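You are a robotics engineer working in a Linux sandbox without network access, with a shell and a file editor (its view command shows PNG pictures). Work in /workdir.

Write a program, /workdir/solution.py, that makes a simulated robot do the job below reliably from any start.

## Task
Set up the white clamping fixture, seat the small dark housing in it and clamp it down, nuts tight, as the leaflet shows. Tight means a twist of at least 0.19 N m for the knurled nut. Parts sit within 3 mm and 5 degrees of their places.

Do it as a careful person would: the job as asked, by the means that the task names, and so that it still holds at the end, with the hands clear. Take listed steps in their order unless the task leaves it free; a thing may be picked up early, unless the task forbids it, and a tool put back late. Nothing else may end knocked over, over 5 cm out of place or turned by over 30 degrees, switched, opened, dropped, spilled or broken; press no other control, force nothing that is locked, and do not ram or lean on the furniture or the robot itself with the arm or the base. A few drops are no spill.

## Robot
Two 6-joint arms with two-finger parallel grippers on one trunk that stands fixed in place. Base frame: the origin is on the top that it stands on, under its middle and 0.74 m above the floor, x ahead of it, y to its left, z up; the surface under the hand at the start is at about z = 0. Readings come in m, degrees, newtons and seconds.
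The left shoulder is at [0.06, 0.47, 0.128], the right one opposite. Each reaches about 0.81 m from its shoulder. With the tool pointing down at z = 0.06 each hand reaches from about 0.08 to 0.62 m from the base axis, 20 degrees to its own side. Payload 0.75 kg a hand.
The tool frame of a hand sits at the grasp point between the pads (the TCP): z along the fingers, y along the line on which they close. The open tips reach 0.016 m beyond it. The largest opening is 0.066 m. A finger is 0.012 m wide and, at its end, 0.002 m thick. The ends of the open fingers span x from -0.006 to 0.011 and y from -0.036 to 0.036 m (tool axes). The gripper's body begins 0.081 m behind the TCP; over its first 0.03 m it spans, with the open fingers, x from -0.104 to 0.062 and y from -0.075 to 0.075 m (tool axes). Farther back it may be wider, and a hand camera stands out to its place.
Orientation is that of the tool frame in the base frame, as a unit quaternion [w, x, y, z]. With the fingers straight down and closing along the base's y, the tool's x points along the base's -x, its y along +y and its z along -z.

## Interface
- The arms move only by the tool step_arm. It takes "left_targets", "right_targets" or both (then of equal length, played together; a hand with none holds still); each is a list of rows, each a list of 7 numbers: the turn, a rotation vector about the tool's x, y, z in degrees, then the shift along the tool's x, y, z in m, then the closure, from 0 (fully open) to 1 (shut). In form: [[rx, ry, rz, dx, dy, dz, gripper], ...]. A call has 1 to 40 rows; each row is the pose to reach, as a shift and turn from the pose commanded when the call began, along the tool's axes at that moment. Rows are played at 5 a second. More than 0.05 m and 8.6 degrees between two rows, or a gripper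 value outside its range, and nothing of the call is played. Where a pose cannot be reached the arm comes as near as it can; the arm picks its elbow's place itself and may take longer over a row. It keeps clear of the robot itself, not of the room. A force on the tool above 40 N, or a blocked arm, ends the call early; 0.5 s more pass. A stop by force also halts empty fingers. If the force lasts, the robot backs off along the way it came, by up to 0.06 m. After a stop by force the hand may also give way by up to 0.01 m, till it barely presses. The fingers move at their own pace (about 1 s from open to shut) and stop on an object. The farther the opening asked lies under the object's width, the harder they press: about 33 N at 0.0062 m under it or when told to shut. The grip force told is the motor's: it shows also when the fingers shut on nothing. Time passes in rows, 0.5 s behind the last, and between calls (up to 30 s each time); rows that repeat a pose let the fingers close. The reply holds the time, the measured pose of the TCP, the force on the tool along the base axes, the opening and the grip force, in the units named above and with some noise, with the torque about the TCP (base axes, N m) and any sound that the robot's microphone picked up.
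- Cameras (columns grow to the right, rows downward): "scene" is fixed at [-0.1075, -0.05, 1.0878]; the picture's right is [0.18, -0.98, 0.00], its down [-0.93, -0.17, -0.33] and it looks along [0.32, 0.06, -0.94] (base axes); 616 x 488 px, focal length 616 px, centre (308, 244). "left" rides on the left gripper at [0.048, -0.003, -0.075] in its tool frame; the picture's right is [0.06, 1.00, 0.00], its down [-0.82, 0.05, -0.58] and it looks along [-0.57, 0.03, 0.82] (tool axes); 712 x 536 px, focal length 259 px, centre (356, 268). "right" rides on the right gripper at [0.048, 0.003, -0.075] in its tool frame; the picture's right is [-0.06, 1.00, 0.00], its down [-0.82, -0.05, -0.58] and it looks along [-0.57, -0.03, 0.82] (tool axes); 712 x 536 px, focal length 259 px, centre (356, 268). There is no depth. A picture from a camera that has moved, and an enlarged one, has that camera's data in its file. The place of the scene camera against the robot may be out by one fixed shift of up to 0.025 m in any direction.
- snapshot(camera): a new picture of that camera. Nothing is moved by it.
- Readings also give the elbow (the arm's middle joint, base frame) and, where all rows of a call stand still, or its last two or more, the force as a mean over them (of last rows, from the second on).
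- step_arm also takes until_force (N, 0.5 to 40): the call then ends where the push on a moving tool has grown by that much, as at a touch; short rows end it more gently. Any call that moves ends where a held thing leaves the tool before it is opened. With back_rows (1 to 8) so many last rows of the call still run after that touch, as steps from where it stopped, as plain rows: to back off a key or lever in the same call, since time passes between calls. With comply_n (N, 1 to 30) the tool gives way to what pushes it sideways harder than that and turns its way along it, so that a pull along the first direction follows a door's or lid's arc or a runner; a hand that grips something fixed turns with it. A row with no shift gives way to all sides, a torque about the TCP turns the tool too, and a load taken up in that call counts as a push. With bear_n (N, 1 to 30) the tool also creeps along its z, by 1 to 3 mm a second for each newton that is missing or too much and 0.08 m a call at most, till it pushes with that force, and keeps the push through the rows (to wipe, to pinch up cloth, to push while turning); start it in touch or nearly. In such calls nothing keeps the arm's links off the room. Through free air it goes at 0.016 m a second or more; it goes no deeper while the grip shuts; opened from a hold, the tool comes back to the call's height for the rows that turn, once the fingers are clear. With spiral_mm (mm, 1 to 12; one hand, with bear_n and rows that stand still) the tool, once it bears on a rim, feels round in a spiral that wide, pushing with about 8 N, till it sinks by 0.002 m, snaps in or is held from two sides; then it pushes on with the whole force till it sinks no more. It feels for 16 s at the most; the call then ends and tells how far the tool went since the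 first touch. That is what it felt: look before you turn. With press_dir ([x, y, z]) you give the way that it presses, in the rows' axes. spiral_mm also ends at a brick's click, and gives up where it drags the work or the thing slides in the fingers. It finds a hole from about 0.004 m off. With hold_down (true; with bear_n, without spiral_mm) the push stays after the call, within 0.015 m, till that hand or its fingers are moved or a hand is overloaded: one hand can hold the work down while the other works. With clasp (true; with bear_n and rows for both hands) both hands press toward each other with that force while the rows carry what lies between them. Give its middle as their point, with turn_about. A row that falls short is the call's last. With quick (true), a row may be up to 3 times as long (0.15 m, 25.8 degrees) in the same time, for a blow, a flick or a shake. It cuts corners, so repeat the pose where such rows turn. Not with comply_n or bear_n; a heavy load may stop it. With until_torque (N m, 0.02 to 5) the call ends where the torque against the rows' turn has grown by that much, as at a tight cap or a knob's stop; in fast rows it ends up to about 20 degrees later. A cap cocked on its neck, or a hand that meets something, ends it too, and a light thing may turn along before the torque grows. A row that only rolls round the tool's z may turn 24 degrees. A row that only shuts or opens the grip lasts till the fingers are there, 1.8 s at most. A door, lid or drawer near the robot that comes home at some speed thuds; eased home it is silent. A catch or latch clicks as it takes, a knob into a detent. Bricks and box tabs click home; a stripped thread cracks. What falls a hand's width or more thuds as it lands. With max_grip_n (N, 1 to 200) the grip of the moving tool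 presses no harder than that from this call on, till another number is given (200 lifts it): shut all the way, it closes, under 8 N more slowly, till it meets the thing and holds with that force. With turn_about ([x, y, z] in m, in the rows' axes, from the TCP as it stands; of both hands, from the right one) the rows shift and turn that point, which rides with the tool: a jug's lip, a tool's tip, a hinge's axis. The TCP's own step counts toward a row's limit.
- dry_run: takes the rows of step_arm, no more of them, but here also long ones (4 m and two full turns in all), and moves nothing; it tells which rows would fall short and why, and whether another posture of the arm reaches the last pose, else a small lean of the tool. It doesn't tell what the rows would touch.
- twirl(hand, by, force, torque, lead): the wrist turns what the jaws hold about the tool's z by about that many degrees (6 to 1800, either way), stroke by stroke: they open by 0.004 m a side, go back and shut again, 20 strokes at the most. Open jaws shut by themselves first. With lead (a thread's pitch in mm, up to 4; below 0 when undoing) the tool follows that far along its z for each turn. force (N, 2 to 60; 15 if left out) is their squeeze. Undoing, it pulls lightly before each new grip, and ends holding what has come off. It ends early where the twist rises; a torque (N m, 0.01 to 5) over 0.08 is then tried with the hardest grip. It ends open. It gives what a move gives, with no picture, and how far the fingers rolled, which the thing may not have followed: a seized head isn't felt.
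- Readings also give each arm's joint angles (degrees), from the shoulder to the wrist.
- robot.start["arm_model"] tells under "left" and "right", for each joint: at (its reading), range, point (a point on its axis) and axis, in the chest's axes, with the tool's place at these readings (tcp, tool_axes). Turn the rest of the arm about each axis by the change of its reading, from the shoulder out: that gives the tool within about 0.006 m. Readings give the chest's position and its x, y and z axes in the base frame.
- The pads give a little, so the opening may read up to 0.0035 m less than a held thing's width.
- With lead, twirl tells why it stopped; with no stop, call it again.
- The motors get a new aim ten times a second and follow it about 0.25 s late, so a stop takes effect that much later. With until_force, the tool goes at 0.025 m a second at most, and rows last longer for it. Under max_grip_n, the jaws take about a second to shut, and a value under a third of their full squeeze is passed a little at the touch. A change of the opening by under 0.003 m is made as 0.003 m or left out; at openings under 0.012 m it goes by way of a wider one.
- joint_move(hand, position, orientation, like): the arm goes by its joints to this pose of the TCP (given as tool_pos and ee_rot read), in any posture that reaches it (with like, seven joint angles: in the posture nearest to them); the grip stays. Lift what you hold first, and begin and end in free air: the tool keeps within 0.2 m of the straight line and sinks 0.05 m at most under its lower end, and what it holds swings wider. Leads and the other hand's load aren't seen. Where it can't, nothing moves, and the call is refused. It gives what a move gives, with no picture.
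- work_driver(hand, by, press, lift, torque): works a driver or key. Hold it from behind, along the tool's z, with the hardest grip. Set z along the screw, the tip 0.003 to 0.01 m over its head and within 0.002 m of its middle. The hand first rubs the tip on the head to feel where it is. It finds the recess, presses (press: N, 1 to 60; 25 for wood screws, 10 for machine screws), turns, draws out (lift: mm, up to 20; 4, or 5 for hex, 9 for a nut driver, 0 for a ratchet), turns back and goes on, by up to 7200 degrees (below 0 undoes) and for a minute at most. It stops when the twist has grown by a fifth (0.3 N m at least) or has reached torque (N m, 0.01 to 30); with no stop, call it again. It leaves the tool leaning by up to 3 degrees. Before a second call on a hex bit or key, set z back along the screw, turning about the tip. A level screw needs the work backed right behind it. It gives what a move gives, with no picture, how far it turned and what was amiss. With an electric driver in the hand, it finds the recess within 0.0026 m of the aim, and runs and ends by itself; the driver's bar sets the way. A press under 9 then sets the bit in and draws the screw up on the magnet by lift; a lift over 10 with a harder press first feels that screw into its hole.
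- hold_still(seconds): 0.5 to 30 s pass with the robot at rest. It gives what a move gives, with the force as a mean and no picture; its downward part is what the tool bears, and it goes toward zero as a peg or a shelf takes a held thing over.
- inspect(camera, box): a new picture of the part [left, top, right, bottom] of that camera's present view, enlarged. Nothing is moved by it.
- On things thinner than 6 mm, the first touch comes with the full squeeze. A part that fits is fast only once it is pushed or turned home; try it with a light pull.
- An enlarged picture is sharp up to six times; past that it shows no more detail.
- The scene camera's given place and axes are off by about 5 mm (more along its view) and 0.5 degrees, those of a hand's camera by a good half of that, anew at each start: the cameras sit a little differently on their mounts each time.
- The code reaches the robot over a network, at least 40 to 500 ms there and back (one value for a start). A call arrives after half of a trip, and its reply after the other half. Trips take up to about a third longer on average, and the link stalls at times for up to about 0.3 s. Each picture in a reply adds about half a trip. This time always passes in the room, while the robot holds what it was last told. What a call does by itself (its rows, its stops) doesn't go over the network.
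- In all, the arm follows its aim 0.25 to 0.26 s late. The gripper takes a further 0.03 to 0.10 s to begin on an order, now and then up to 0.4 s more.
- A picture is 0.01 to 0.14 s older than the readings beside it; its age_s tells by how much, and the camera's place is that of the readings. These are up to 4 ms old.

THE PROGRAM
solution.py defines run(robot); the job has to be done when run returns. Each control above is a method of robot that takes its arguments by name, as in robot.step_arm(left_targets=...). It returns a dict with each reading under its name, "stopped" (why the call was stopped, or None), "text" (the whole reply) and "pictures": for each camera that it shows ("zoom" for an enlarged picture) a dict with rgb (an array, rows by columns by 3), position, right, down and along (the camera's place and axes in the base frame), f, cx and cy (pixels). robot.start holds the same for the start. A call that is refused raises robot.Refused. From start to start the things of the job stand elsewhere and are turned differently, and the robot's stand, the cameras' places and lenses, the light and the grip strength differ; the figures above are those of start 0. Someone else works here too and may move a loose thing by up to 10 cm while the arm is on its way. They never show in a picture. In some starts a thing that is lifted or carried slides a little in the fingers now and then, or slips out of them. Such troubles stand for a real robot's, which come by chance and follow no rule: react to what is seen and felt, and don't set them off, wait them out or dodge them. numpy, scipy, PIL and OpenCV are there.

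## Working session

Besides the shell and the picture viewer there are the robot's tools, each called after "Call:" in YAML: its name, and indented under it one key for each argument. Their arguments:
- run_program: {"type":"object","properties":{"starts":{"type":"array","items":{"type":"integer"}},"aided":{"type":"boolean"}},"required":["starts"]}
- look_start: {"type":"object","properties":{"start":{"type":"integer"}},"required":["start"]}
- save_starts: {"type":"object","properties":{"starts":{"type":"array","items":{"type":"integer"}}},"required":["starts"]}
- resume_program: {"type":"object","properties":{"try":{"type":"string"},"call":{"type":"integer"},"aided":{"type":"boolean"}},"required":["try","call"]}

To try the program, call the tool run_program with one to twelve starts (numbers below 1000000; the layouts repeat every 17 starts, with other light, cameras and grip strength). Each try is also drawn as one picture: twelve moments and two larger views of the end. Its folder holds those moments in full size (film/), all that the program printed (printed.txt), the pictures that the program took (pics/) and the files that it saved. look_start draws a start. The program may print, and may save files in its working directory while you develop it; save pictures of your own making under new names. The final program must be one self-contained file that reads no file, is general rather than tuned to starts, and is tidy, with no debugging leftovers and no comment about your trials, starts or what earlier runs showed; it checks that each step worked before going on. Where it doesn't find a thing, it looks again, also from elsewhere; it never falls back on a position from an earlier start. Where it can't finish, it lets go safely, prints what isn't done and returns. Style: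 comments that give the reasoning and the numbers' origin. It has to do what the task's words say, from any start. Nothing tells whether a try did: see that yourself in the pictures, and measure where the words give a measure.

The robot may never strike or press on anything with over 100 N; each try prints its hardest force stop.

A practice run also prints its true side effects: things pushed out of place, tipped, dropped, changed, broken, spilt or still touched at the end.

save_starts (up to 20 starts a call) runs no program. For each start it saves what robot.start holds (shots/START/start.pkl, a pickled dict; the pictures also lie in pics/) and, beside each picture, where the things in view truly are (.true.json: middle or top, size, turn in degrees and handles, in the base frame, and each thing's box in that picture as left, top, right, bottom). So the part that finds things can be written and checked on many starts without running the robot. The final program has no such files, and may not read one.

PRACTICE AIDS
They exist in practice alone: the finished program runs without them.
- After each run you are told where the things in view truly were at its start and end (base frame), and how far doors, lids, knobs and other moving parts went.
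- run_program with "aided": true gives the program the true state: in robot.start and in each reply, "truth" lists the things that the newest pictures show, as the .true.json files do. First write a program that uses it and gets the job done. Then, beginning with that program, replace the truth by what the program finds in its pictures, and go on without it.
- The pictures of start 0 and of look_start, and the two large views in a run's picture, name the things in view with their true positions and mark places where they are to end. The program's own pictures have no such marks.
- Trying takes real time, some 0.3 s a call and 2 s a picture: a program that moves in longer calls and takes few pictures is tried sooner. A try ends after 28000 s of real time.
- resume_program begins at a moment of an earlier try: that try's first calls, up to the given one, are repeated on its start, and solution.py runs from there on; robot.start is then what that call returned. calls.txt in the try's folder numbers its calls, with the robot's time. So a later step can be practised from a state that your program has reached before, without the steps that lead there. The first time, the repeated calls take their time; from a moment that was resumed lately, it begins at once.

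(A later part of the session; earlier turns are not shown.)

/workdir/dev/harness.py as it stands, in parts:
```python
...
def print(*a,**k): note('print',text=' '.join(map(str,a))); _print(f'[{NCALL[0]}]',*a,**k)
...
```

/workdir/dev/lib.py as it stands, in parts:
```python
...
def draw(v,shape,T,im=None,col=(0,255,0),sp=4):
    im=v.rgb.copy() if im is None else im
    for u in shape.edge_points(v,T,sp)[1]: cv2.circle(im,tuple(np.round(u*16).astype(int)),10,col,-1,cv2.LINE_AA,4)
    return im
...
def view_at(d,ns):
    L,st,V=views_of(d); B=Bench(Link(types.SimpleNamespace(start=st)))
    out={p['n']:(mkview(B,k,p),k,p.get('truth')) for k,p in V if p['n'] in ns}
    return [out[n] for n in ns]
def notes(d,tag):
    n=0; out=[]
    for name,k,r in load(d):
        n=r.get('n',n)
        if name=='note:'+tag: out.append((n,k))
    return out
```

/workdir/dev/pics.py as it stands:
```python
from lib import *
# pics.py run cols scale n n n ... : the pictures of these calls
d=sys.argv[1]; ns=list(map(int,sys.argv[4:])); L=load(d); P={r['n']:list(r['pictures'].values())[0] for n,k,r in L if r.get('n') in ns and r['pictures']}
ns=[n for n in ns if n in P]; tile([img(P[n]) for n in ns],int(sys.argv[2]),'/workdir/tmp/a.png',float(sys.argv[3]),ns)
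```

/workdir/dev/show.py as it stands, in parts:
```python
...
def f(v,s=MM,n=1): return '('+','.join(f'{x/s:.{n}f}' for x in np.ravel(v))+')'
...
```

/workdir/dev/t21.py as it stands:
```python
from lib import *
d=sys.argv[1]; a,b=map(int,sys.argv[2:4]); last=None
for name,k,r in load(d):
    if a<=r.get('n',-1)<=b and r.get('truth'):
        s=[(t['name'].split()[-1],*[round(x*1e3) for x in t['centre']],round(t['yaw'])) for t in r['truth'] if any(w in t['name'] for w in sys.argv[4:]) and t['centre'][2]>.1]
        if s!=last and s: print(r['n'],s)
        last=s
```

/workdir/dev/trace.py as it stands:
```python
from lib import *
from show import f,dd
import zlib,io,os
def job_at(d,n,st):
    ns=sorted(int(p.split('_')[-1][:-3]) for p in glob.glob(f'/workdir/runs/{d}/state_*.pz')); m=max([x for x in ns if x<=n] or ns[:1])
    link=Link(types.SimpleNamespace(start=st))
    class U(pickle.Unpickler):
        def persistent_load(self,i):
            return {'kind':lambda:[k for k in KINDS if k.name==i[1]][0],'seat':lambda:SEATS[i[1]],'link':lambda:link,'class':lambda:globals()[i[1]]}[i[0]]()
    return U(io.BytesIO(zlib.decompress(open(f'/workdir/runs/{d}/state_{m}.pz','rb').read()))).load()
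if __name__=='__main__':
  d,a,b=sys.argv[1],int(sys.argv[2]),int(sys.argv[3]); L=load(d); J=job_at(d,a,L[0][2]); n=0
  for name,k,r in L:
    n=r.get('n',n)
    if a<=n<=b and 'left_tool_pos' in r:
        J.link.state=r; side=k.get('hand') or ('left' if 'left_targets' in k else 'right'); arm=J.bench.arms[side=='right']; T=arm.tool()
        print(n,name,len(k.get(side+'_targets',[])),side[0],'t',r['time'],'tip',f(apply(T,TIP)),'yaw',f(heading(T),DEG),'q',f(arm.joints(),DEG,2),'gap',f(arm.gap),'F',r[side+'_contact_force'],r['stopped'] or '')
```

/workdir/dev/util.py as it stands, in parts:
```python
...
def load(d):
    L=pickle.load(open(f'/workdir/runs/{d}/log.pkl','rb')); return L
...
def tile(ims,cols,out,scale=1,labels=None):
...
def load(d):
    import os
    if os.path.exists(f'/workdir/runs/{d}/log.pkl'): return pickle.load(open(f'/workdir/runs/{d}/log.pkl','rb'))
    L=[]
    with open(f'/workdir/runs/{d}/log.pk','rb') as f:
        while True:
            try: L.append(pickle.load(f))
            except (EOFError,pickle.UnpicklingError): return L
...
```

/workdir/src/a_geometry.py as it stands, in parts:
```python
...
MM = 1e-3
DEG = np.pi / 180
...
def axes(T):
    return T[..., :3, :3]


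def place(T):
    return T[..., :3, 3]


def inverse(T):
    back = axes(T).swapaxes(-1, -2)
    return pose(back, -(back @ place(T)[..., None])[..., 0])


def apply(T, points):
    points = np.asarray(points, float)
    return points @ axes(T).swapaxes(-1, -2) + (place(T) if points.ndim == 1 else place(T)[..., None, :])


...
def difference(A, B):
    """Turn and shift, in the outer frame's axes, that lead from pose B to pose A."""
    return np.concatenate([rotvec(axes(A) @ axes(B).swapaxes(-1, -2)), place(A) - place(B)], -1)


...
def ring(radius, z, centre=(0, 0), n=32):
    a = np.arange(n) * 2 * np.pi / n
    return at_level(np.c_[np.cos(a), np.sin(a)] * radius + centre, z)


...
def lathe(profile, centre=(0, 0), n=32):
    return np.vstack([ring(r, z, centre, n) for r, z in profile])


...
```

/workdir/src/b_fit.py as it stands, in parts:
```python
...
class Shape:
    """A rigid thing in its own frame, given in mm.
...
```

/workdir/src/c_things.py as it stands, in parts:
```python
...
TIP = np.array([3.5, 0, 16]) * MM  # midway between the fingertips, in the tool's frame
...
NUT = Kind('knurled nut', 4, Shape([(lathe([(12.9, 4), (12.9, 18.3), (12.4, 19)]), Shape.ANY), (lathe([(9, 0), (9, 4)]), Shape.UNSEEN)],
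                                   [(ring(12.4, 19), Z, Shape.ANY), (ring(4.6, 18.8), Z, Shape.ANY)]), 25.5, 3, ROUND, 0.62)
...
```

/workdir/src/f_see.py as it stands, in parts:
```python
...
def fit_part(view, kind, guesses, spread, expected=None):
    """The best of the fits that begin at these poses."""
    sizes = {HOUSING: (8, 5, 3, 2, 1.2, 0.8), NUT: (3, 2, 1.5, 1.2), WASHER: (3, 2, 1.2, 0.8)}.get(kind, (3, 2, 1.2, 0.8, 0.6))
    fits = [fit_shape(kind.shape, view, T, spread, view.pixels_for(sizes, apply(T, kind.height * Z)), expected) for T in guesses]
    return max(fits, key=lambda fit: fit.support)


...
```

Call:
run_program:
  starts: [1,3,5,13,0,6]
  aided: true

```text
start 1: the program ran to its end; ended at 837 s after 440 calls; force stops 0; side effects: none; picture: runs/020_start1/film.png
truly, at the start (base frame, m): locating cup middle [0.113, 0.151, 0.015], turned 89.0 degrees; nose pad middle [0.35, 0.095, 0.024], turned -90.0 degrees; small axle housing middle [0.259, -0.322, 0.068], turned 0.0 degrees; brass packing piece middle [0.25, 0.019, 0.011], turned -105.0 degrees; vee saddle middle [0.236, 0.236, 0.012], turned 103.0 degrees; clamp bar middle [0.373, -0.186, 0.006], turned 1.0 degrees; brass packing piece middle [0.243, 0.085, 0.011], turned -87.0 degrees; vee saddle middle [0.025, 0.12, 0.012], turned 154.0 degrees; clamp bar middle [-0.002, -0.338, 0.006], turned -83.0 degrees; thick washer middle [0.101, 0.058, 0.003], turned 10.0 degrees; thick washer middle [0.248, 0.144, 0.003], turned 126.0 degrees; thick washer middle [0.121, -0.219, 0.003], turned -73.0 degrees; thick washer middle [0.151, -0.091, 0.003], turned -44.0 degrees; knurled nut middle [0.005, -0.129, 0.01], turned 161.0 degrees; knurled nut middle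 [0.359, 0.197, 0.01], turned -126.0 degrees; knurled nut middle [0.152, -0.159, 0.01], turned 44.0 degrees
truly, at the end (base frame, m): locating cup middle [0.262, -0.169, 0.026], turned -78.0 degrees; nose pad middle [0.262, -0.169, 0.025], turned -21.0 degrees; small axle housing middle [0.27, -0.163, 0.087], turned -90.0 degrees; brass packing piece middle [0.27, -0.083, 0.092], turned -90.0 degrees; vee saddle middle [0.27, -0.083, 0.107], turned -90.0 degrees; clamp bar middle [0.27, -0.083, 0.149], turned 90.0 degrees; brass packing piece middle [0.269, -0.239, 0.092], turned -91.0 degrees; vee saddle middle [0.27, -0.239, 0.107], turned 90.0 degrees; clamp bar middle [-0.002, -0.338, 0.006], turned -83.0 degrees; thick washer middle [0.101, 0.058, 0.003], turned 10.0 degrees; thick washer middle [0.248, 0.144, 0.003], turned 126.0 degrees; thick washer middle [0.121, -0.219, 0.003], turned -73.0 degrees; thick washer middle [0.151, -0.091, 0.003], turned -44.0 degrees; knurled nut middle [0.005, -0.129, 0.01], turned 161.0 degrees; knurled nut middle [0.359, 0.197, 0.01], turned -126.0 degrees; knurled nut middle [0.152, -0.159, 0.01], turned 44.0 degrees
[233] Trying again: the vee saddle is not where it was seen.
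[239] Trying again: the vee saddle is not where it was seen.
[381] Trying again: no way to bring a clamp bar to its place.
[407] Trying again: the right hand can not get at the clamp bar.
[409] Trying again: no way to bring a clamp bar to its place.
[435] Trying again: the right hand can not get at the clamp bar.
[437] Giving up: no way to bring a clamp bar to its place. Not done: put on a clamp bar; put on a thick washer (4 times); put on a knurled nut (4 times); run a nut down (4 times); tighten a nut (4 times); take the hands away.

start 3: the program ran to its end; ended at 924 s after 532 calls; force stops 0; side effects: none; picture: runs/020_start3/film.png
truly, at the start (base frame, m): locating cup middle [0.174, 0.196, 0.015], turned 34.0 degrees; nose pad middle [0.45, 0.195, 0.024], turned -90.0 degrees; small axle housing middle [0.374, -0.298, 0.06], turned -34.0 degrees; brass packing piece middle [0.342, 0.136, 0.011], turned -75.0 degrees; vee saddle middle [0.23, -0.028, 0.012], turned -122.0 degrees; clamp bar middle [0.173, 0.095, 0.006], turned 141.0 degrees; brass packing piece middle [0.325, 0.226, 0.003], turned -68.0 degrees; vee saddle middle [0.112, 0.291, 0.012], turned 19.0 degrees; clamp bar middle [0.245, -0.11, 0.006], turned -98.0 degrees; thick washer middle [0.376, 0.282, 0.003], turned 111.0 degrees; thick washer middle [0.499, 0.297, 0.003], turned -152.0 degrees; thick washer middle [0.387, 0.077, 0.003], turned 4.0 degrees; thick washer middle [0.429, 0.307, 0.003], turned -132.0 degrees; knurled nut middle [0.229, -0.204, 0.01], turned 18.0 degrees; knurled nut middle [0.179, -0.18, 0.01], turned 179.0 degrees; knurled nut middle [0.212, -0.316, 0.01], turned 67.0 degrees
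truly, at the end (base frame, m): locating cup middle [0.362, -0.07, 0.026], turned -118.0 degrees; nose pad middle [0.362, -0.069, 0.025], turned -121.0 degrees; small axle housing middle [0.37, -0.063, 0.087], turned -90.0 degrees; brass packing piece middle [0.37, 0.017, 0.092], turned -90.0 degrees; vee saddle middle [0.37, 0.017, 0.107], turned 90.0 degrees; clamp bar middle [0.37, 0.017, 0.149], turned -90.0 degrees; vee saddle middle [0.37, -0.139, 0.107], turned -90.0 degrees; clamp bar middle [0.37, -0.139, 0.15], turned -90.0 degrees; thick washer middle [0.399, -0.139, 0.156], turned -39.0 degrees; thick washer middle [0.398, 0.017, 0.158], turned 180.0 degrees; thick washer middle [0.051, -0.154, 0.01], turned 61.0 degrees; thick washer middle [0.34, 0.016, 0.158], turned -159.0 degrees; knurled nut middle [0.377, -0.007, 0.156], turned -64.0 degrees; knurled nut middle [0.179, -0.18, 0.01], turned 179.0 degrees; knurled nut middle [0.212, -0.316, 0.01], turned 67.0 degrees; knurled nut middle [0.093, -0.117, 0.01], turned 113.0 degrees
[475] unconfirmed thick washer 0.38 [-6.260e+01 -2.187e+02  9.000e+00  2.000e-01 -3.500e+00  4.000e+00]
[494] unconfirmed knurled nut 0.31 [132.8   8.2 -11.2   1.1   3.2  -2.1]
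[503] Trying again: the fingers shut to 7 mm on a nut.
[509] Trying again: the fingers shut to 7 mm on a nut.
[515] Trying again: the fingers shut to 7 mm on a nut.
[524] Trying again: the fingers shut to 7 mm on a nut.
[529] Giving up: the fingers shut to 7 mm on a nut. Not done: run a nut down (4 times); put on a knurled nut (3 times); tighten a nut (4 times); take the hands away.

start 5: the program ran to its end; ended at 774 s after 369 calls; force stops 0; side effects: none; picture: runs/020_start5/film.png
truly, at the start (base frame, m): locating cup middle [0.224, 0.228, 0.015], turned -108.0 degrees; nose pad middle [0.45, 0.145, 0.024], turned -90.0 degrees; small axle housing middle [0.359, -0.272, 0.068], turned 0.0 degrees; brass packing piece middle [0.352, 0.077, 0.011], turned -80.0 degrees; vee saddle middle [0.43, 0.245, 0.012], turned -89.0 degrees; clamp bar middle [0.121, -0.285, 0.006], turned -106.0 degrees; brass packing piece middle [0.345, 0.159, 0.007], turned -85.0 degrees; vee saddle middle [0.153, 0.127, 0.012], turned -139.0 degrees; clamp bar middle [0.248, -0.107, 0.006], turned -169.0 degrees; thick washer middle [0.24, 0.054, 0.003], turned 94.0 degrees; thick washer middle [0.313, 0.293, 0.003], turned 9.0 degrees; thick washer middle [0.234, -0.021, 0.003], turned 64.0 degrees; thick washer middle [0.187, 0.34, 0.003], turned 0.0 degrees; knurled nut middle [0.117, -0.175, 0.01], turned 75.0 degrees; knurled nut middle [0.476, -0.181, 0.01], turned 152.0 degrees; knurled nut middle [0.496, -0.088, 0.01], turned 42.0 degrees
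truly, at the end (base frame, m): locating cup middle [0.362, -0.119, 0.026], turned -108.0 degrees; nose pad middle [0.362, -0.12, 0.026], turned 65.0 degrees; small axle housing middle [0.359, -0.272, 0.068], turned 0.0 degrees; brass packing piece middle [0.37, -0.034, 0.092], turned -90.0 degrees; vee saddle middle [0.43, 0.245, 0.012], turned -89.0 degrees; clamp bar middle [0.121, -0.285, 0.006], turned -106.0 degrees; brass packing piece middle [0.345, 0.159, 0.007], turned -85.0 degrees; vee saddle middle [0.153, 0.127, 0.012], turned -139.0 degrees; clamp bar middle [0.248, -0.107, 0.006], turned -169.0 degrees; thick washer middle [0.24, 0.054, 0.003], turned 94.0 degrees; thick washer middle [0.313, 0.293, 0.003], turned 9.0 degrees; thick washer middle [0.234, -0.021, 0.003], turned 64.0 degrees; thick washer middle [0.187, 0.34, 0.003], turned 0.0 degrees; knurled nut middle [0.117, -0.175, 0.01], turned 75.0 degrees; knurled nut middle [0.476, -0.181, 0.01], turned 152.0 degrees; knurled nut middle [0.496, -0.088, 0.01], turned 42.0 degrees
[162] Trying again: the packing piece is not where it was seen.
[196] Trying again: the packing piece is not where it was seen.
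[252] Trying again: the packing piece is not where it was seen.
[308] Trying again: the packing piece is not where it was seen.
[366] Giving up: the packing piece is not where it was seen. Not done: put on a packing piece; put on a vee saddle (2 times); make room round the housing; put on a housing; put on a clamp bar (2 times); put on a thick washer (4 times); put on a knurled nut (4 times); run a nut down (4 times); tighten a nut (4 times); take the hands away.

start 13: the program ran to its end; ended at 1398 s after 740 calls; force stops 0; side effects: none; picture: runs/020_start13/film.png
truly, at the start (base frame, m): locating cup middle [0.153, 0.169, 0.015], turned -116.0 degrees; nose pad middle [0.45, 0.295, 0.024], turned -90.0 degrees; small axle housing middle [0.367, -0.203, 0.06], turned 11.0 degrees; brass packing piece middle [0.353, 0.22, 0.011], turned -76.0 degrees; vee saddle middle [0.207, 0.432, 0.012], turned -80.0 degrees; clamp bar middle [0.193, -0.164, 0.006], turned 122.0 degrees; brass packing piece middle [0.294, 0.32, 0.003], turned -108.0 degrees; vee saddle middle [0.332, 0.405, 0.012], turned 58.0 degrees; clamp bar middle [0.221, 0.027, 0.006], turned -147.0 degrees; thick washer middle [0.238, 0.161, 0.003], turned -63.0 degrees; thick washer middle [0.067, 0.215, 0.003], turned -99.0 degrees; thick washer middle [0.07, 0.318, 0.003], turned -143.0 degrees; thick washer middle [0.235, 0.113, 0.003], turned 142.0 degrees; knurled nut middle [0.395, 0.322, 0.01], turned -87.0 degrees; knurled nut middle [0.142, 0.077, 0.01], turned -81.0 degrees; knurled nut middle [0.479, 0.098, 0.01], turned -132.0 degrees
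truly, at the end (base frame, m): locating cup middle [0.362, 0.03, 0.026], turned -85.0 degrees; nose pad middle [0.362, 0.03, 0.026], turned -132.0 degrees; small axle housing middle [0.37, 0.037, 0.087], turned -90.0 degrees; brass packing piece middle [0.37, -0.039, 0.092], turned -90.0 degrees; vee saddle middle [0.37, -0.038, 0.107], turned -90.0 degrees; clamp bar middle [0.37, -0.039, 0.15], turned 89.0 degrees; brass packing piece middle [0.37, 0.117, 0.092], turned -90.0 degrees; vee saddle middle [0.37, 0.117, 0.107], turned 90.0 degrees; clamp bar middle [0.37, 0.117, 0.149], turned -90.0 degrees; thick washer middle [0.399, 0.117, 0.157], turned -86.0 degrees; thick washer middle [0.399, -0.039, 0.157], turned -83.0 degrees; thick washer middle [0.342, -0.039, 0.16], turned 123.0 degrees; knurled nut middle [0.399, 0.117, 0.169], turned 29.0 degrees; knurled nut middle [0.341, 0.117, 0.17], turned -141.0 degrees; knurled nut middle [0.341, -0.039, 0.172], turned 171.0 degrees; knurled nut middle [0.399, -0.039, 0.17], turned -144.0 degrees
[44] Trying again: the locating cup is not where it was seen.
[460] Trying again: the thick washer does not go in.
[691] Trying again: a nut does not go down as it should.
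[703] Trying again: a nut does not go down as it should.
[713] Trying again: a nut does not go down as it should.
[724] Trying again: a nut does not go down as it should.
[736] Giving up: a nut does not go down as it should. Not done: run a nut down; tighten a nut (4 times); take the hands away.

start 0: the program ran to its end; ended at 1420 s after 712 calls; force stops 0; side effects: none; picture: runs/020_start0/film.png
truly, at the start (base frame, m): locating cup middle [0.271, 0.327, 0.015], turned 95.0 degrees; nose pad middle [0.4, 0.095, 0.024], turned -90.0 degrees; small axle housing middle [0.309, -0.322, 0.068], turned 0.0 degrees; brass packing piece middle [0.189, -0.07, 0.003], turned -98.0 degrees; vee saddle middle [0.077, 0.241, 0.012], turned 179.0 degrees; clamp bar middle [0.449, -0.327, 0.006], turned 39.0 degrees; brass packing piece middle [0.273, 0.108, 0.008], turned -107.0 degrees; vee saddle middle [0.184, 0.217, 0.012], turned 9.0 degrees; clamp bar middle [0.122, -0.142, 0.006], turned -57.0 degrees; thick washer middle [0.066, -0.043, 0.003], turned -148.0 degrees; thick washer middle [0.167, 0.138, 0.003], turned -97.0 degrees; thick washer middle [0.226, -0.017, 0.003], turned -70.0 degrees; thick washer middle [0.129, 0.008, 0.003], turned -179.0 degrees; knurled nut middle [0.409, -0.057, 0.01], turned 175.0 degrees; knurled nut middle [0.08, 0.026, 0.01], turned -115.0 degrees; knurled nut middle [0.176, -0.374, 0.01], turned -140.0 degrees
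truly, at the end (base frame, m): locating cup middle [0.312, -0.17, 0.026], turned -162.0 degrees; nose pad middle [0.311, -0.169, 0.026], turned 22.0 degrees; small axle housing middle [0.32, -0.163, 0.087], turned -90.0 degrees; brass packing piece middle [0.32, -0.083, 0.092], turned -90.0 degrees; vee saddle middle [0.32, -0.239, 0.107], turned 90.0 degrees; clamp bar middle [0.32, -0.083, 0.149], turned 90.0 degrees; brass packing piece middle [0.32, -0.239, 0.092], turned -90.0 degrees; vee saddle middle [0.32, -0.084, 0.107], turned 90.0 degrees; clamp bar middle [0.32, -0.239, 0.151], turned -90.0 degrees; thick washer middle [0.291, -0.239, 0.161], turned 128.0 degrees; thick washer middle [0.349, -0.239, 0.157], turned 143.0 degrees; thick washer middle [0.349, -0.083, 0.157], turned -69.0 degrees; thick washer middle [0.291, -0.083, 0.158], turned 128.0 degrees; knurled nut middle [0.349, -0.239, 0.17], turned -27.0 degrees; knurled nut middle [-0.003, 0.063, 0.012], turned -16.0 degrees; knurled nut middle [0.291, -0.083, 0.17], turned 114.0 degrees
[403] unconfirmed thick washer 0.97 [103.7 211.8  -0.7  -1.1   1.1   7.5]
[584] Trying again: no free way for the arm.
[679] Trying again: the fingers shut to 7 mm on a nut.
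[687] Trying again: the fingers shut to 7 mm on a nut.
[695] Trying again: the fingers shut to 7 mm on a nut.
[701] Trying again: the fingers shut to 7 mm on a nut.
[709] Giving up: the fingers shut to 7 mm on a nut. Not done: run a nut down; tighten a nut (4 times); take the hands away.

start 6: the program ran to its end; ended at 1056 s after 578 calls; force stops 0; side effects: none; picture: runs/020_start6/film.png
truly, at the start (base frame, m): locating cup middle [0.264, 0.277, 0.015], turned 113.0 degrees; nose pad middle [0.4, 0.145, 0.024], turned -90.0 degrees; small axle housing middle [0.309, -0.272, 0.068], turned 0.0 degrees; brass packing piece middle [0.286, 0.052, 0.003], turned -89.0 degrees; vee saddle middle [0.167, 0.117, 0.012], turned 11.0 degrees; clamp bar middle [0.084, -0.327, 0.006], turned 124.0 degrees; brass packing piece middle [0.303, 0.099, 0.011], turned -97.0 degrees; vee saddle middle [0.366, 0.249, 0.012], turned 97.0 degrees; clamp bar middle [0.112, -0.157, 0.006], turned -77.0 degrees; thick washer middle [0.091, 0.226, 0.003], turned -164.0 degrees; thick washer middle [0.212, -0.04, 0.003], turned -83.0 degrees; thick washer middle [0.202, 0.046, 0.003], turned -125.0 degrees; thick washer middle [0.029, 0.118, 0.003], turned 77.0 degrees; knurled nut middle [0.174, -0.278, 0.01], turned 45.0 degrees; knurled nut middle [0.237, 0.168, 0.01], turned -100.0 degrees; knurled nut middle [0.146, -0.034, 0.01], turned 163.0 degrees
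truly, at the end (base frame, m): locating cup middle [0.312, -0.12, 0.026], turned -66.0 degrees; small axle housing middle [0.32, -0.113, 0.087], turned -90.0 degrees; vee saddle middle [0.32, -0.189, 0.107], turned -90.0 degrees; clamp bar middle [0.32, -0.033, 0.15], turned -90.0 degrees; brass packing piece middle [0.319, -0.033, 0.092], turned -90.0 degrees; vee saddle middle [0.32, -0.033, 0.107], turned -90.0 degrees; clamp bar middle [0.32, -0.189, 0.15], turned -90.0 degrees; thick washer middle [0.349, -0.189, 0.16], turned 171.0 degrees; thick washer middle [0.291, -0.033, 0.159], turned -114.0 degrees; thick washer middle [0.349, -0.033, 0.157], turned 175.0 degrees; thick washer middle [0.291, -0.189, 0.157], turned 100.0 degrees; knurled nut middle [0.349, -0.033, 0.169], turned -97.0 degrees; knurled nut middle [0.237, 0.168, 0.01], turned -100.0 degrees; knurled nut middle [0.146, -0.034, 0.01], turned 163.0 degrees; knurled nut middle [0.076, 0.023, 0.012], turned -11.0 degrees; pinion gear middle [0.295, -0.471, 0.024], turned 180.0 degrees
[140] Trying again: the fingers shut to 0 mm on the packing piece.
[352] unconfirmed thick washer 0.81 [22.9 30.1 -2.5 -0.   0.8  4.3]
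[543] unconfirmed knurled nut 0.26 [114.1  54.9   4.7  -5.5  -3.3  17.2]
[550] Trying again: the fingers shut to 7 mm on a nut.
[557] Trying again: the fingers shut to 7 mm on a nut.
[563] Trying again: the fingers shut to 7 mm on a nut.
[569] Trying again: the fingers shut to 7 mm on a nut.
[574] Giving up: the fingers shut to 7 mm on a nut. Not done: run a nut down (3 times); put on a knurled nut (2 times); tighten a nut (4 times); take the hands away.
```

```bash
cd /workdir/dev; python show.py 020_start3 455 505 | cut -c1-170; python show.py 020_start6 515 551| cut -c1-170
```

```text
456 enter thick washer short 8.8 off (0.8,-0.8,0.1)(0.0,1.8,17.3) F [-0.8, 0.0, 8.5]
458 load thick washer change (1.5,18.6,0.5)(4.9,-0.1,-5.4) sup 0.81 gap 19.5
459 aim thick washer local (-0.0,-0.1,-0.0)(0.1,0.3,-0.2) sup 0.91 n 149
460 trim (0.16)(-1.73,0.23)
461 trim (0.02)(-0.09,0.53)
462 trim (0.07)(-0.04,0.29)
463 enter thick washer short 9.4 off (1.2,-0.3,-0.3)(0.6,2.5,17.9) F [0.5, 0.5, 8.9]
465 load thick washer change (0.2,14.3,0.9)(2.3,0.2,-4.3) sup 0.87 gap 19.5
466 aim thick washer local (0.2,0.0,-0.1)(0.0,0.6,-0.1) sup 0.94 n 255
467 trim (-0.17)(0.10,0.47)
468 trim (0.01)(-0.34,-0.08)
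469 enter thick washer short 1.6 off (0.3,0.0,0.2)(-1.4,-0.1,10.1) F [-0.5, 2.7, -1.1]
470 seated thick washer short 1.0 off (0.1,-0.0,0.2)(-0.7,0.1,4.5) F [-1.1, 0.6, -0.5]
475 confirm thick washer sup 0.38 err (-3.6,-12.5,0.5)(0.2,-3.5,4.0) n 262
475 print unconfirmed thick washer 0.38 [-6.260e+01 -2.187e+02  9.000e+00  2.000e-01 -3.500e+00  4.000e+00]
475 checkpoint put on a knurled nut left 13 t 800.0
477 pick knurled nut moved (-0.1,0.0,1.7)(0.2,-1.0,0.6) at (229,-204,1) slant 18
478 trim (-0.12)(0.09,-0.57)
480 grip knurled nut off (-0.1,0.2,0.1)(-1.6,-1.3,-1.3) gap 24.8 F 33.4 [-0.1, -0.4, 1.1]
483 load knurled nut change (-0.7,0.6,-2.5)(-3.2,-0.2,3.8) sup 0.91 gap 24.8
483 plan knurled nut right cost 1.4 relay 3.1 slant 19
485 load knurled nut change (-0.4,-0.1,-1.6)(-0.5,-0.1,1.2) sup 0.94 gap 24.8
486 aim knurled nut local (-0.1,0.0,0.0)(0.0,0.6,-0.8) sup 0.68 n 19
487 trim (0.12)(-0.91,-1.28)
488 trim (0.09)(0.31,-0.19)
489 enter knurled nut short 2.8 off (0.0,0.2,-0.1)(-0.2,-0.2,9.8) F [0.8, 0.6, 0.3]
489 seated knurled nut short 2.8 off (0.0,0.2,-0.1)(-0.2,-0.2,9.8) F [0.8, 0.6, 0.3]
494 confirm knurled nut sup 0.31 err (7.6,0.5,-0.6)(1.1,3.2,-2.1) n 497
494 print unconfirmed knurled nut 0.31 [132.8   8.2 -11.2   1.1   3.2  -2.1]
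494 checkpoint run a nut down left 12 t 826.4
496 trim (-0.26)(-0.52,-1.59)
497 trim (-0.20)(-1.48,0.58)
498 trim (-0.03)(0.46,-0.47)
499 trim (-0.04)(-1.75,0.21)
500 trim (0.09)(-0.35,0.62)
501 trim (0.09)(-0.30,0.68)
503 print Trying again: the fingers shut to 7 mm on a nut.
516 stroke left=155.725 tip=[350.891 -33.514 159.686] slant=0.812 gap=23.1 F=[ 0.   1.7 -0.6] M=0.05
518 stroke left=0.819 tip=[350.928 -32.946 161.183] slant=0.549 gap=23.1 F=[ 2.   0.6 -0.5] M=0.07
520 nut z=160.003 tight=False
520 checkpoint put on a knurled nut left 11 t 930.8
522 pick knurled nut moved (1.3,-1.7,5.3)(1.0,0.3,0.3) at (451,-37,0) slant 3
523 trim (-0.45)(1.88,-0.33)
524 trim (-0.16)(-1.45,-0.43)
525 trim (0.35)(-0.59,-1.34)
529 grip knurled nut off (-0.2,-0.7,-0.3)(1.2,0.6,0.5) gap 23.1 F 33.1 [-0.1, 0.1, 0.3]
532 load knurled nut change (1.0,1.4,0.9)(-2.0,-0.4,4.3) sup 0.89 gap 23.1
532 plan knurled nut right cost 0.2 relay 2.6 slant 8
534 load knurled nut change (-0.8,0.5,0.3)(-0.1,0.3,0.4) sup 0.93 gap 23.1
535 aim knurled nut local (0.0,0.0,0.0)(0.3,0.2,0.3) sup 0.96 n 144
536 trim (-0.06)(-0.47,-0.59)
537 trim (-0.06)(0.15,0.16)
538 enter knurled nut short 1.5 off (-0.1,0.2,0.2)(-0.1,0.5,8.5) F [0.9, 1.9, 0.5]
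538 seated knurled nut short 1.5 off (-0.1,0.2,0.2)(-0.1,0.5,8.5) F [0.9, 1.9, 0.5]
543 confirm knurled nut sup 0.26 err (6.5,3.1,0.3)(-5.5,-3.3,17.2) n 590
543 print unconfirmed knurled nut 0.26 [114.1  54.9   4.7  -5.5  -3.3  17.2]
543 checkpoint run a nut down left 10 t 961.5
544 trim (0.05)(0.61,1.06)
545 trim (-0.02)(-1.03,-0.05)
546 trim (-0.07)(-0.36,-1.09)
547 trim (0.17)(-1.08,0.68)
548 trim (0.06)(-0.81,-0.59)
550 print Trying again: the fingers shut to 7 mm on a nut.
```

```bash
cd /workdir/dev; python pics.py 020_start6 3 0.6 532 534 535 542 543; python trace.py 020_start6 533 543 | cut -c1-170; python t21.py 020_start6 533 550 nut | cut -c1-200
```

```text
533 step_arm 16 r t 952.1 tip (291.8,-32.9,195.8) yaw (-134.3) q (63.03,22.29,62.52,-2.70,87.39,16.91) gap (23.1) F [1.6, 3.0, 1.2] 
536 step_arm 6 r t 954.2 tip (292.2,-33.6,184.6) yaw (-134.1) q (63.39,22.15,64.90,-3.72,85.36,17.22) gap (23.1) F [3.2, 4.1, 1.0] 
537 step_arm 3 r t 955.4 tip (291.6,-34.3,184.6) yaw (-134.1) q (63.40,22.12,64.92,-3.67,85.58,17.22) gap (23.1) F [0.0, 1.6, -0.1] 
538 step_arm 7 r t 957.4 tip (291.7,-33.7,177.3) yaw (-134.0) q (63.42,22.08,66.40,-3.68,84.01,17.23) gap (23.1) F [0.9, 1.9, 0.5] 
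539 step_arm 1 r t 958.4 tip (291.7,-33.7,177.3) yaw (-134.0) q (63.42,22.08,66.40,-3.68,84.01,17.23) gap (32.3) F [1.3, 0.3, 0.9] 
540 step_arm 6 r t 960.3 tip (291.8,-34.5,208.5) yaw (-133.9) q (63.42,22.59,59.61,-3.78,90.32,16.82) gap (32.3) F [-1.2, -3.0, -2.3] 
541 step_arm 1 r t 961.5 tip (291.9,-34.3,208.7) yaw (-133.9) q (63.42,22.57,59.60,-3.77,90.28,16.82) gap (66.0) F [-1.3, -3.3, -0.4] 
533 [('nut', 349, -33, 169, -97)]
```

View /workdir/tmp/a.png

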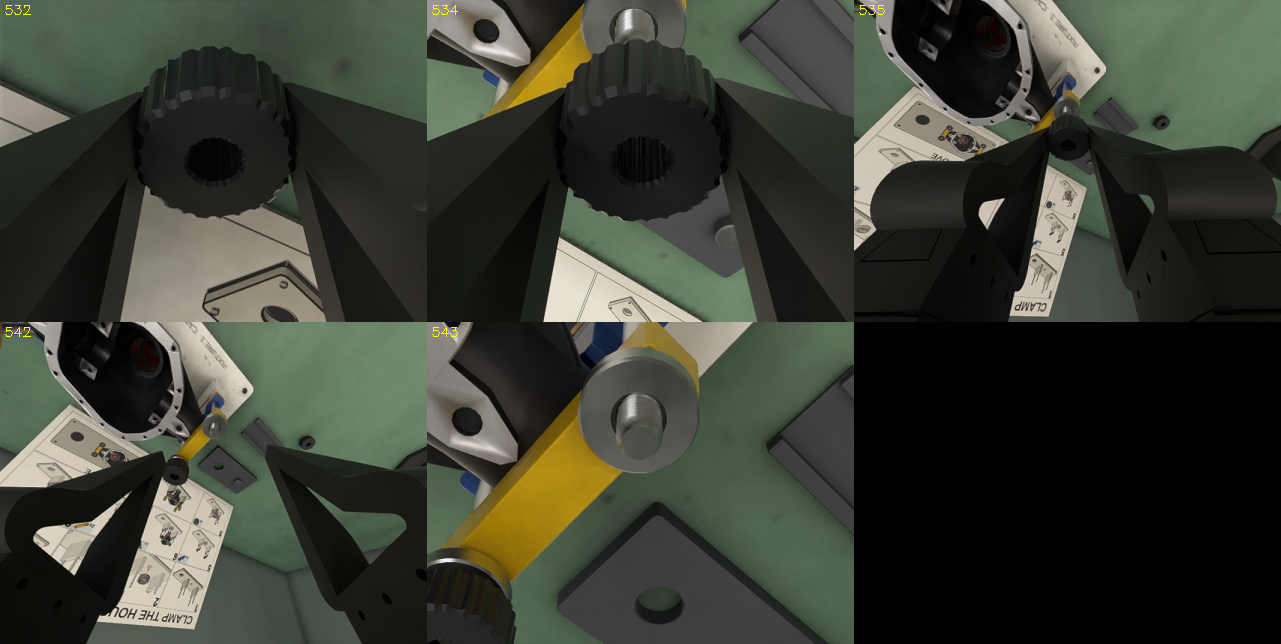

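```bash
cd /workdir/dev; cat > t31.py <<'E'
from lib import *
from show import f
import collections
R=collections.defaultdict(list); P=collections.defaultdict(list)
for d in sys.argv[1:]:
    fresh=False
    for name,k,r in load(d):
        if name=='note:grip': fresh=True
        if name=='note:pick': P[k['kind']].append(k['after'][2,3])
        if name=='note:load' and fresh:
            fresh=False; R[k['kind']].append(np.r_[difference(k['after'],k['before'])[3:],k['support']*MM])
for k,v in R.items():
    v=np.array(v); p=np.array(P[k]); p=p[p<.006]; print(k,len(v),'mean',f(np.median(v,0),n=2),'sd',f(v.std(0)),'pick z',f(np.median(p)),f(p.std()))
    if 'nut' in k or 'washer' in k: print(f(v[:,2]))
E
python t31.py 020_start{0,1,3,5,6,13} 017_start9 018_start1
```

```text
locating cup 12 mean (-0.22,0.03,0.09,0.94) sd (0.6,0.1,0.4,0.1) pick z (0.4) (0.6)
nose pad 15 mean (-0.25,-0.03,0.75,0.92) sd (2.6,0.1,0.5,0.1) pick z (0.7) (0.8)
packing piece 20 mean (0.10,0.09,-0.12,0.91) sd (0.5,0.2,1.2,0.1) pick z (0.4) (1.2)
vee saddle 27 mean (-0.02,0.01,-0.11,0.74) sd (0.5,0.9,0.6,0.0) pick z (0.4) (0.3)
housing 7 mean (-3.43,-3.27,1.45,0.89) sd (1.7,3.4,1.1,0.0) pick z (0.4) (0.2)
clamp bar 14 mean (0.04,0.01,0.13,0.89) sd (0.5,0.2,0.7,0.0) pick z (0.4) (0.6)
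thick washer 30 mean (-0.00,-0.03,0.12,0.91) sd (0.9,0.2,1.3,0.1) pick z (0.9) (0.4)
(2.1,0.0,-0.6,1.9,0.3,0.3,2.4,0.4,-0.8,0.2,0.2,1.4,-0.8,-0.5,2.0,-0.3,-3.0,0.3,-2.3,-0.3,0.6,-0.7,-1.6,-0.9,1.7,-0.4,-1.3,1.2,-0.6,0.3)
knurled nut 15 mean (-1.44,-0.21,2.69,0.92) sd (1.1,0.5,1.1,0.0) pick z (0.3) (0.6)
(1.5,0.9,1.3,2.9,3.3,3.8,1.4,4.3,2.7,3.7,4.8,2.3,2.9,1.5,1.9)
```

```bash
cd /workdir/dev; cat > t32.py <<'E'
from lib import *
ims=[]
for d,n in (('020_start6',532),('020_start3',483)):
    (v,k,tr),=view_at(d,[n]); l=dict(notes(d,'load'))[n]
    for T in (l['before'],l['after']): ims.append(draw(v,NUT.shape,k['tool']@T,sp=8)); 
ims=[np.clip((i/255.)**.6*255,0,255).astype(np.uint8) for i in ims]
tile(ims,2,'/workdir/tmp/a.png',1)
E
python t32.py
```

```text
(no output)
```

View /workdir/tmp/a.png

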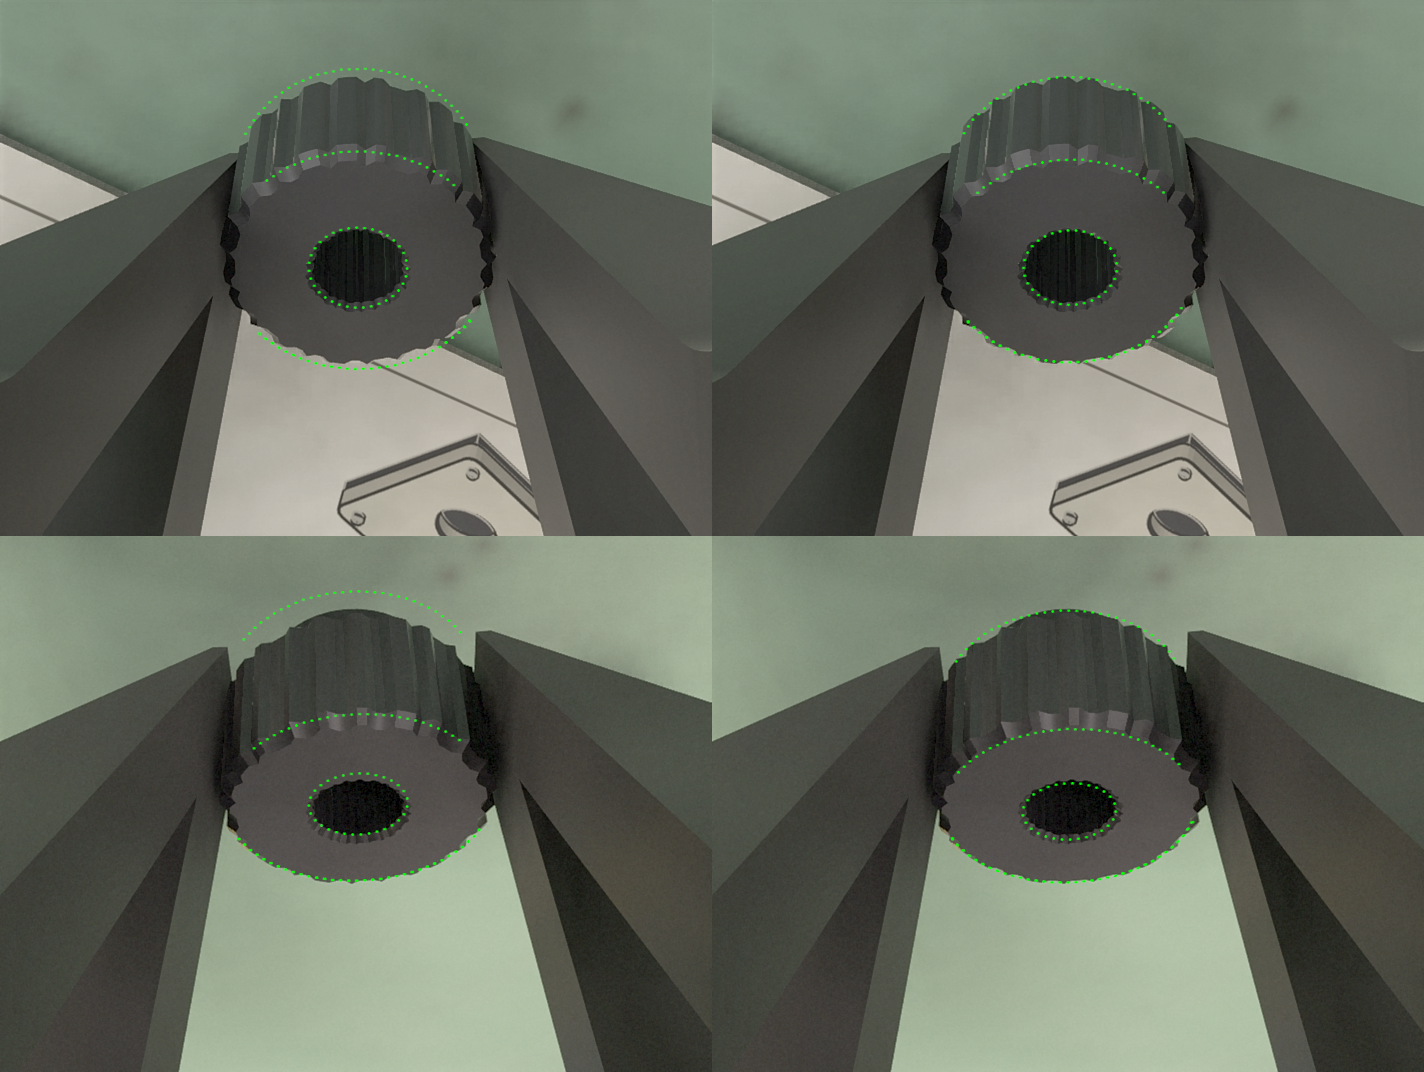

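```bash
cd /workdir/dev; cat > t33.py <<'E'
from lib import *
from show import f
import os
c='/workdir/tmp/nutviews.pk'
if not os.path.exists(c):
    V=[]
    for d in ['020_start0','020_start3','020_start6','020_start13','017_start9']:
        fresh=False; ns=[]; n=0
        for name,k,r in load(d):
            n=r.get('n',n)
            if name=='note:grip': fresh=True
            if name=='note:load' and fresh:
                fresh=False
                if 'nut' in k['kind']: ns.append((n,k))
        for (v,k,tr),(n,l) in zip(view_at(d,[n for n,_ in ns]),ns): V.append((v,k['tool'],l['before']))
    pickle.dump(V,open(c,'wb'))
V=pickle.load(open(c,'rb'))
def trial(R,zb,Rt,rh):
    NUT.shape=Shape([(lathe([(R, zb), (R, 18.3), (R-.5, 19)]), Shape.ANY), (lathe([(9, 0), (9, 4)]), Shape.UNSEEN)],[(ring(Rt, 19), Z, Shape.ANY), (ring(rh, 18.8), Z, Shape.ANY)])
    o=[]
    for v,tool,held in V:
        T=tool@held; grip = apply(tool, TIP - 0.003 * Z)
        freedom = np.block([[axes(tool), np.zeros((3, 3))], [np.cross(axes(tool).T, place(T) - grip).T, axes(tool)]])*np.r_[np.array([4, 6, 3]) * DEG, np.array([3, 0.5, 1.5]) * MM]
        ft=fit_part(v,NUT,[T],freedom@freedom.T); d=difference(inverse(tool)@ft.T,held); o.append(np.r_[d[1]/DEG,d[3:]/MM,ft.support])
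    o=np.array(o); print((R,zb,Rt,rh),np.median(o,0).round(2),o.std(0).round(2),flush=True)
for a in eval(sys.argv[1]): trial(*a)
E
python t33.py "[(12.9,4,12.4,4.6),(12.5,4,12,4.6),(12.4,4,11.8,4.6),(12.3,4,11.7,4.6),(12.3,5,11.7,4.6),(12.3,4,11.7,4.3),(12.3,4,12.1,4.6),(12.3,3,11.7,4.6),(12.2,4,11.5,4.5)]"
```

```text
(12.9, 4, 12.4, 4.6) [-0.38 -1.6  -0.22  3.01  0.92] [2.45 1.09 0.45 1.1  0.05]
(12.5, 4, 12, 4.6) [ 0.01 -0.57 -0.2   1.41  0.92] [2.37 1.11 0.33 1.25 0.05]
(12.4, 4, 11.8, 4.6) [-0.06 -0.22 -0.16  0.77  0.92] [2.35 1.12 0.39 1.3  0.05]
(12.3, 4, 11.7, 4.6) [-0.21  0.04 -0.14  0.28  0.93] [2.36 1.14 0.41 1.32 0.05]
(12.3, 5, 11.7, 4.6) [ 0.33  0.57 -0.12 -0.35  0.94] [2.35 0.85 0.41 0.99 0.05]
(12.3, 4, 11.7, 4.3) [-0.25  0.15 -0.12  0.02  0.91] [2.29 1.15 0.41 1.38 0.05]
(12.3, 4, 12.1, 4.6) [ 0.14 -0.43 -0.16  1.13  0.92] [2.39 1.1  0.35 1.24 0.05]
(12.3, 3, 11.7, 4.6) [-0.91 -0.53 -0.1   0.67  0.91] [2.44 1.47 0.41 1.71 0.05]
(12.2, 4, 11.5, 4.5) [-0.41  0.38 -0.16 -0.54  0.93] [2.34 1.17 0.41 1.4  0.05]
```

```bash
cd /workdir/dev; python t33.py "[(12.3,6,11.7,4.6),(12.4,5,11.8,4.6),(12.4,5.5,11.8,4.6),(12.4,6,11.8,4.6),(12.4,6,12,4.6),(12.5,7,12,4.6),(12.4,5,11.8,4.8),(12.4,5,11.8,4.4)]"; python show.py 020_start13 560 740 | grep -v -e trim -e stroke | cut -c1-150; python t21.py 020_start13 400 740 bar | cut -c1-120 | tail -12
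```

```text
(12.3, 6, 11.7, 4.6) [ 0.86  1.33  0.02 -1.25  0.93] [2.39 0.67 0.44 0.96 0.05]
(12.4, 5, 11.8, 4.6) [ 0.39  0.34 -0.15  0.04  0.92] [2.33 0.84 0.33 0.99 0.05]
(12.4, 5.5, 11.8, 4.6) [ 0.52  0.65 -0.09 -0.44  0.93] [2.4  0.74 0.38 0.98 0.05]
(12.4, 6, 11.8, 4.6) [ 1.18  1.07  0.02 -0.81  0.93] [2.35 0.65 0.4  0.98 0.05]
(12.4, 6, 12, 4.6) [ 0.94  0.92 -0.14 -0.48  0.92] [2.44 0.67 0.27 0.91 0.05]
(12.5, 7, 12, 4.6) [ 2.11  1.6  -0.05 -1.51  0.93] [2.46 0.65 0.6  1.23 0.04]
(12.4, 5, 11.8, 4.8) [ 0.56  0.26 -0.14  0.24  0.93] [2.39 0.83 0.4  0.99 0.05]
(12.4, 5, 11.8, 4.4) [ 0.27  0.43 -0.13 -0.04  0.93] [2.33 0.82 0.41 1.03 0.05]
576 step_arm stopped in row 3 (left hand): the torque grew by the amount asked; the commanded pose is now the measured one
578 nut z=160.366 tight=True
578 checkpoint put on a knurled nut left 9 t 1039.7
582 pick knurled nut moved (-0.6,-2.6,-3.1)(-0.3,0.9,1.4) at (147,-26,1) slant 18
587 grip knurled nut off (-0.2,0.1,0.1)(-0.2,0.1,-0.7) gap 24.9 F 32.9 [-0.7, -0.6, -0.1]
590 load knurled nut change (-0.0,-2.3,-0.4)(-3.9,-0.4,4.8) sup 0.99 gap 24.9
590 plan knurled nut right cost 0.8 relay 2.9 slant 16
592 load knurled nut change (0.6,-0.4,0.0)(-0.0,-0.1,-0.0) sup 0.89 gap 24.9
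593 aim knurled nut local (-0.0,0.0,0.0)(-0.6,0.8,-0.1) sup 0.84 n 168
596 enter knurled nut short 3.7 off (0.9,-0.8,0.3)(-0.1,1.5,10.7) F [3.5, 5.0, 0.8]
598 load knurled nut change (-0.4,0.2,0.2)(0.2,0.2,-0.2) sup 0.91 gap 24.9
599 aim knurled nut local (-0.0,0.0,-0.0)(-0.7,0.8,-0.1) sup 0.88 n 170
601 enter knurled nut short 2.1 off (0.6,-0.7,0.3)(-0.1,0.5,9.1) F [0.7, 1.4, -0.2]
601 seated knurled nut short 2.1 off (0.6,-0.7,0.3)(-0.1,0.5,9.1) F [0.7, 1.4, -0.2]
606 confirm knurled nut sup 0.78 err (-3.2,-0.9,0.2)(-0.1,-0.8,-0.3) n 497
606 checkpoint run a nut down left 8 t 1085.8
630 nut z=160.003 tight=False
630 checkpoint put on a knurled nut left 7 t 1164.8
633 pick knurled nut moved (1.0,-1.9,1.9)(1.1,0.2,0.3) at (483,97,0) slant 3
635 pick knurled nut moved (-0.3,1.1,-6.7)(-0.3,-0.2,-0.2) at (483,97,0) slant 5
637 pick knurled nut moved (0.6,-0.6,11.3)(0.5,-0.2,0.1) at (483,97,0) slant 1
643 grip knurled nut off (0.0,0.2,-0.2)(-0.8,0.6,-2.6) gap 24.5 F 32.9 [3.3, -4.6, 2.8]
646 load knurled nut change (0.9,-1.5,0.7)(-1.5,-0.3,2.3) sup 0.86 gap 24.5
646 plan knurled nut left cost inf relay 2.6 slant 3
648 load knurled nut change (0.4,2.9,-1.8)(-0.4,0.0,1.4) sup 0.93 gap 23.2
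655 pick knurled nut moved (1.6,-0.8,-30.8)(-2.8,0.2,0.3) at (228,-36,0) slant 3
659 grip knurled nut off (0.2,0.1,-0.1)(-0.4,-0.5,-0.6) gap 24.5 F 32.5 [1.0, 0.7, 2.4]
662 load knurled nut change (1.2,1.8,2.7)(-1.9,-0.5,2.9) sup 0.95 gap 24.5
662 plan knurled nut right cost 0.0 relay 2.6 slant 2
664 load knurled nut change (-1.2,-4.4,-1.2)(-0.4,-0.0,-0.4) sup 0.89 gap 24.5
665 aim knurled nut local (0.1,0.1,0.1)(-0.6,0.3,0.5) sup 0.98 n 218
669 enter knurled nut short -0.8 off (0.6,-0.3,0.1)(1.2,1.8,6.2) F [1.1, 0.7, -0.5]
669 seated knurled nut short -0.8 off (0.6,-0.3,0.1)(1.2,1.8,6.2) F [1.1, 0.7, -0.5]
674 confirm knurled nut sup 0.91 err (1.5,-1.9,-0.1)(0.1,0.3,0.9) n 516
674 checkpoint run a nut down left 6 t 1244.7
689 step_arm stopped in row 9 (right hand): the torque grew by the amount asked; the commanded pose is now the measured one
691 nut z=163.229 tight=True
691 print Trying again: a nut does not go down as it should.
701 step_arm stopped in row 3 (right hand): the torque grew by the amount asked; the commanded pose is now the measured one
703 nut z=163.136 tight=True
703 print Trying again: a nut does not go down as it should.
711 step_arm stopped in row 3 (right hand): the torque grew by the amount asked; the commanded pose is now the measured one
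713 nut z=162.967 tight=True
713 print Trying again: a nut does not go down as it should.
722 step_arm stopped in row 3 (right hand): the torque grew by the amount asked; the commanded pose is now the measured one
724 nut z=162.928 tight=True
724 print Trying again: a nut does not go down as it should.
734 step_arm stopped in row 3 (right hand): the torque grew by the amount asked; the commanded pose is now the measured one
736 nut z=162.841 tight=True
736 print Giving up: a nut does not go down as it should. Not done: run a nut down; tighten a nut (4 times); take the hands away.
740 end cpu=90.211
400 [('bar', 371, -39, 150, 90), ('bar', 370, 117, 149, -90)]
408 [('bar', 370, -39, 150, 90), ('bar', 370, 117, 149, -90)]
533 [('bar', 370, -39, 150, 90), ('bar', 370, 117, 150, -90)]
535 [('bar', 370, -39, 150, 90), ('bar', 370, 117, 149, -90)]
570 [('bar', 370, -39, 150, 90), ('bar', 370, 117, 150, -90)]
572 [('bar', 370, -39, 150, 90), ('bar', 370, 117, 149, -90)]
689 [('bar', 370, -39, 150, 89), ('bar', 370, 117, 149, -90)]
```

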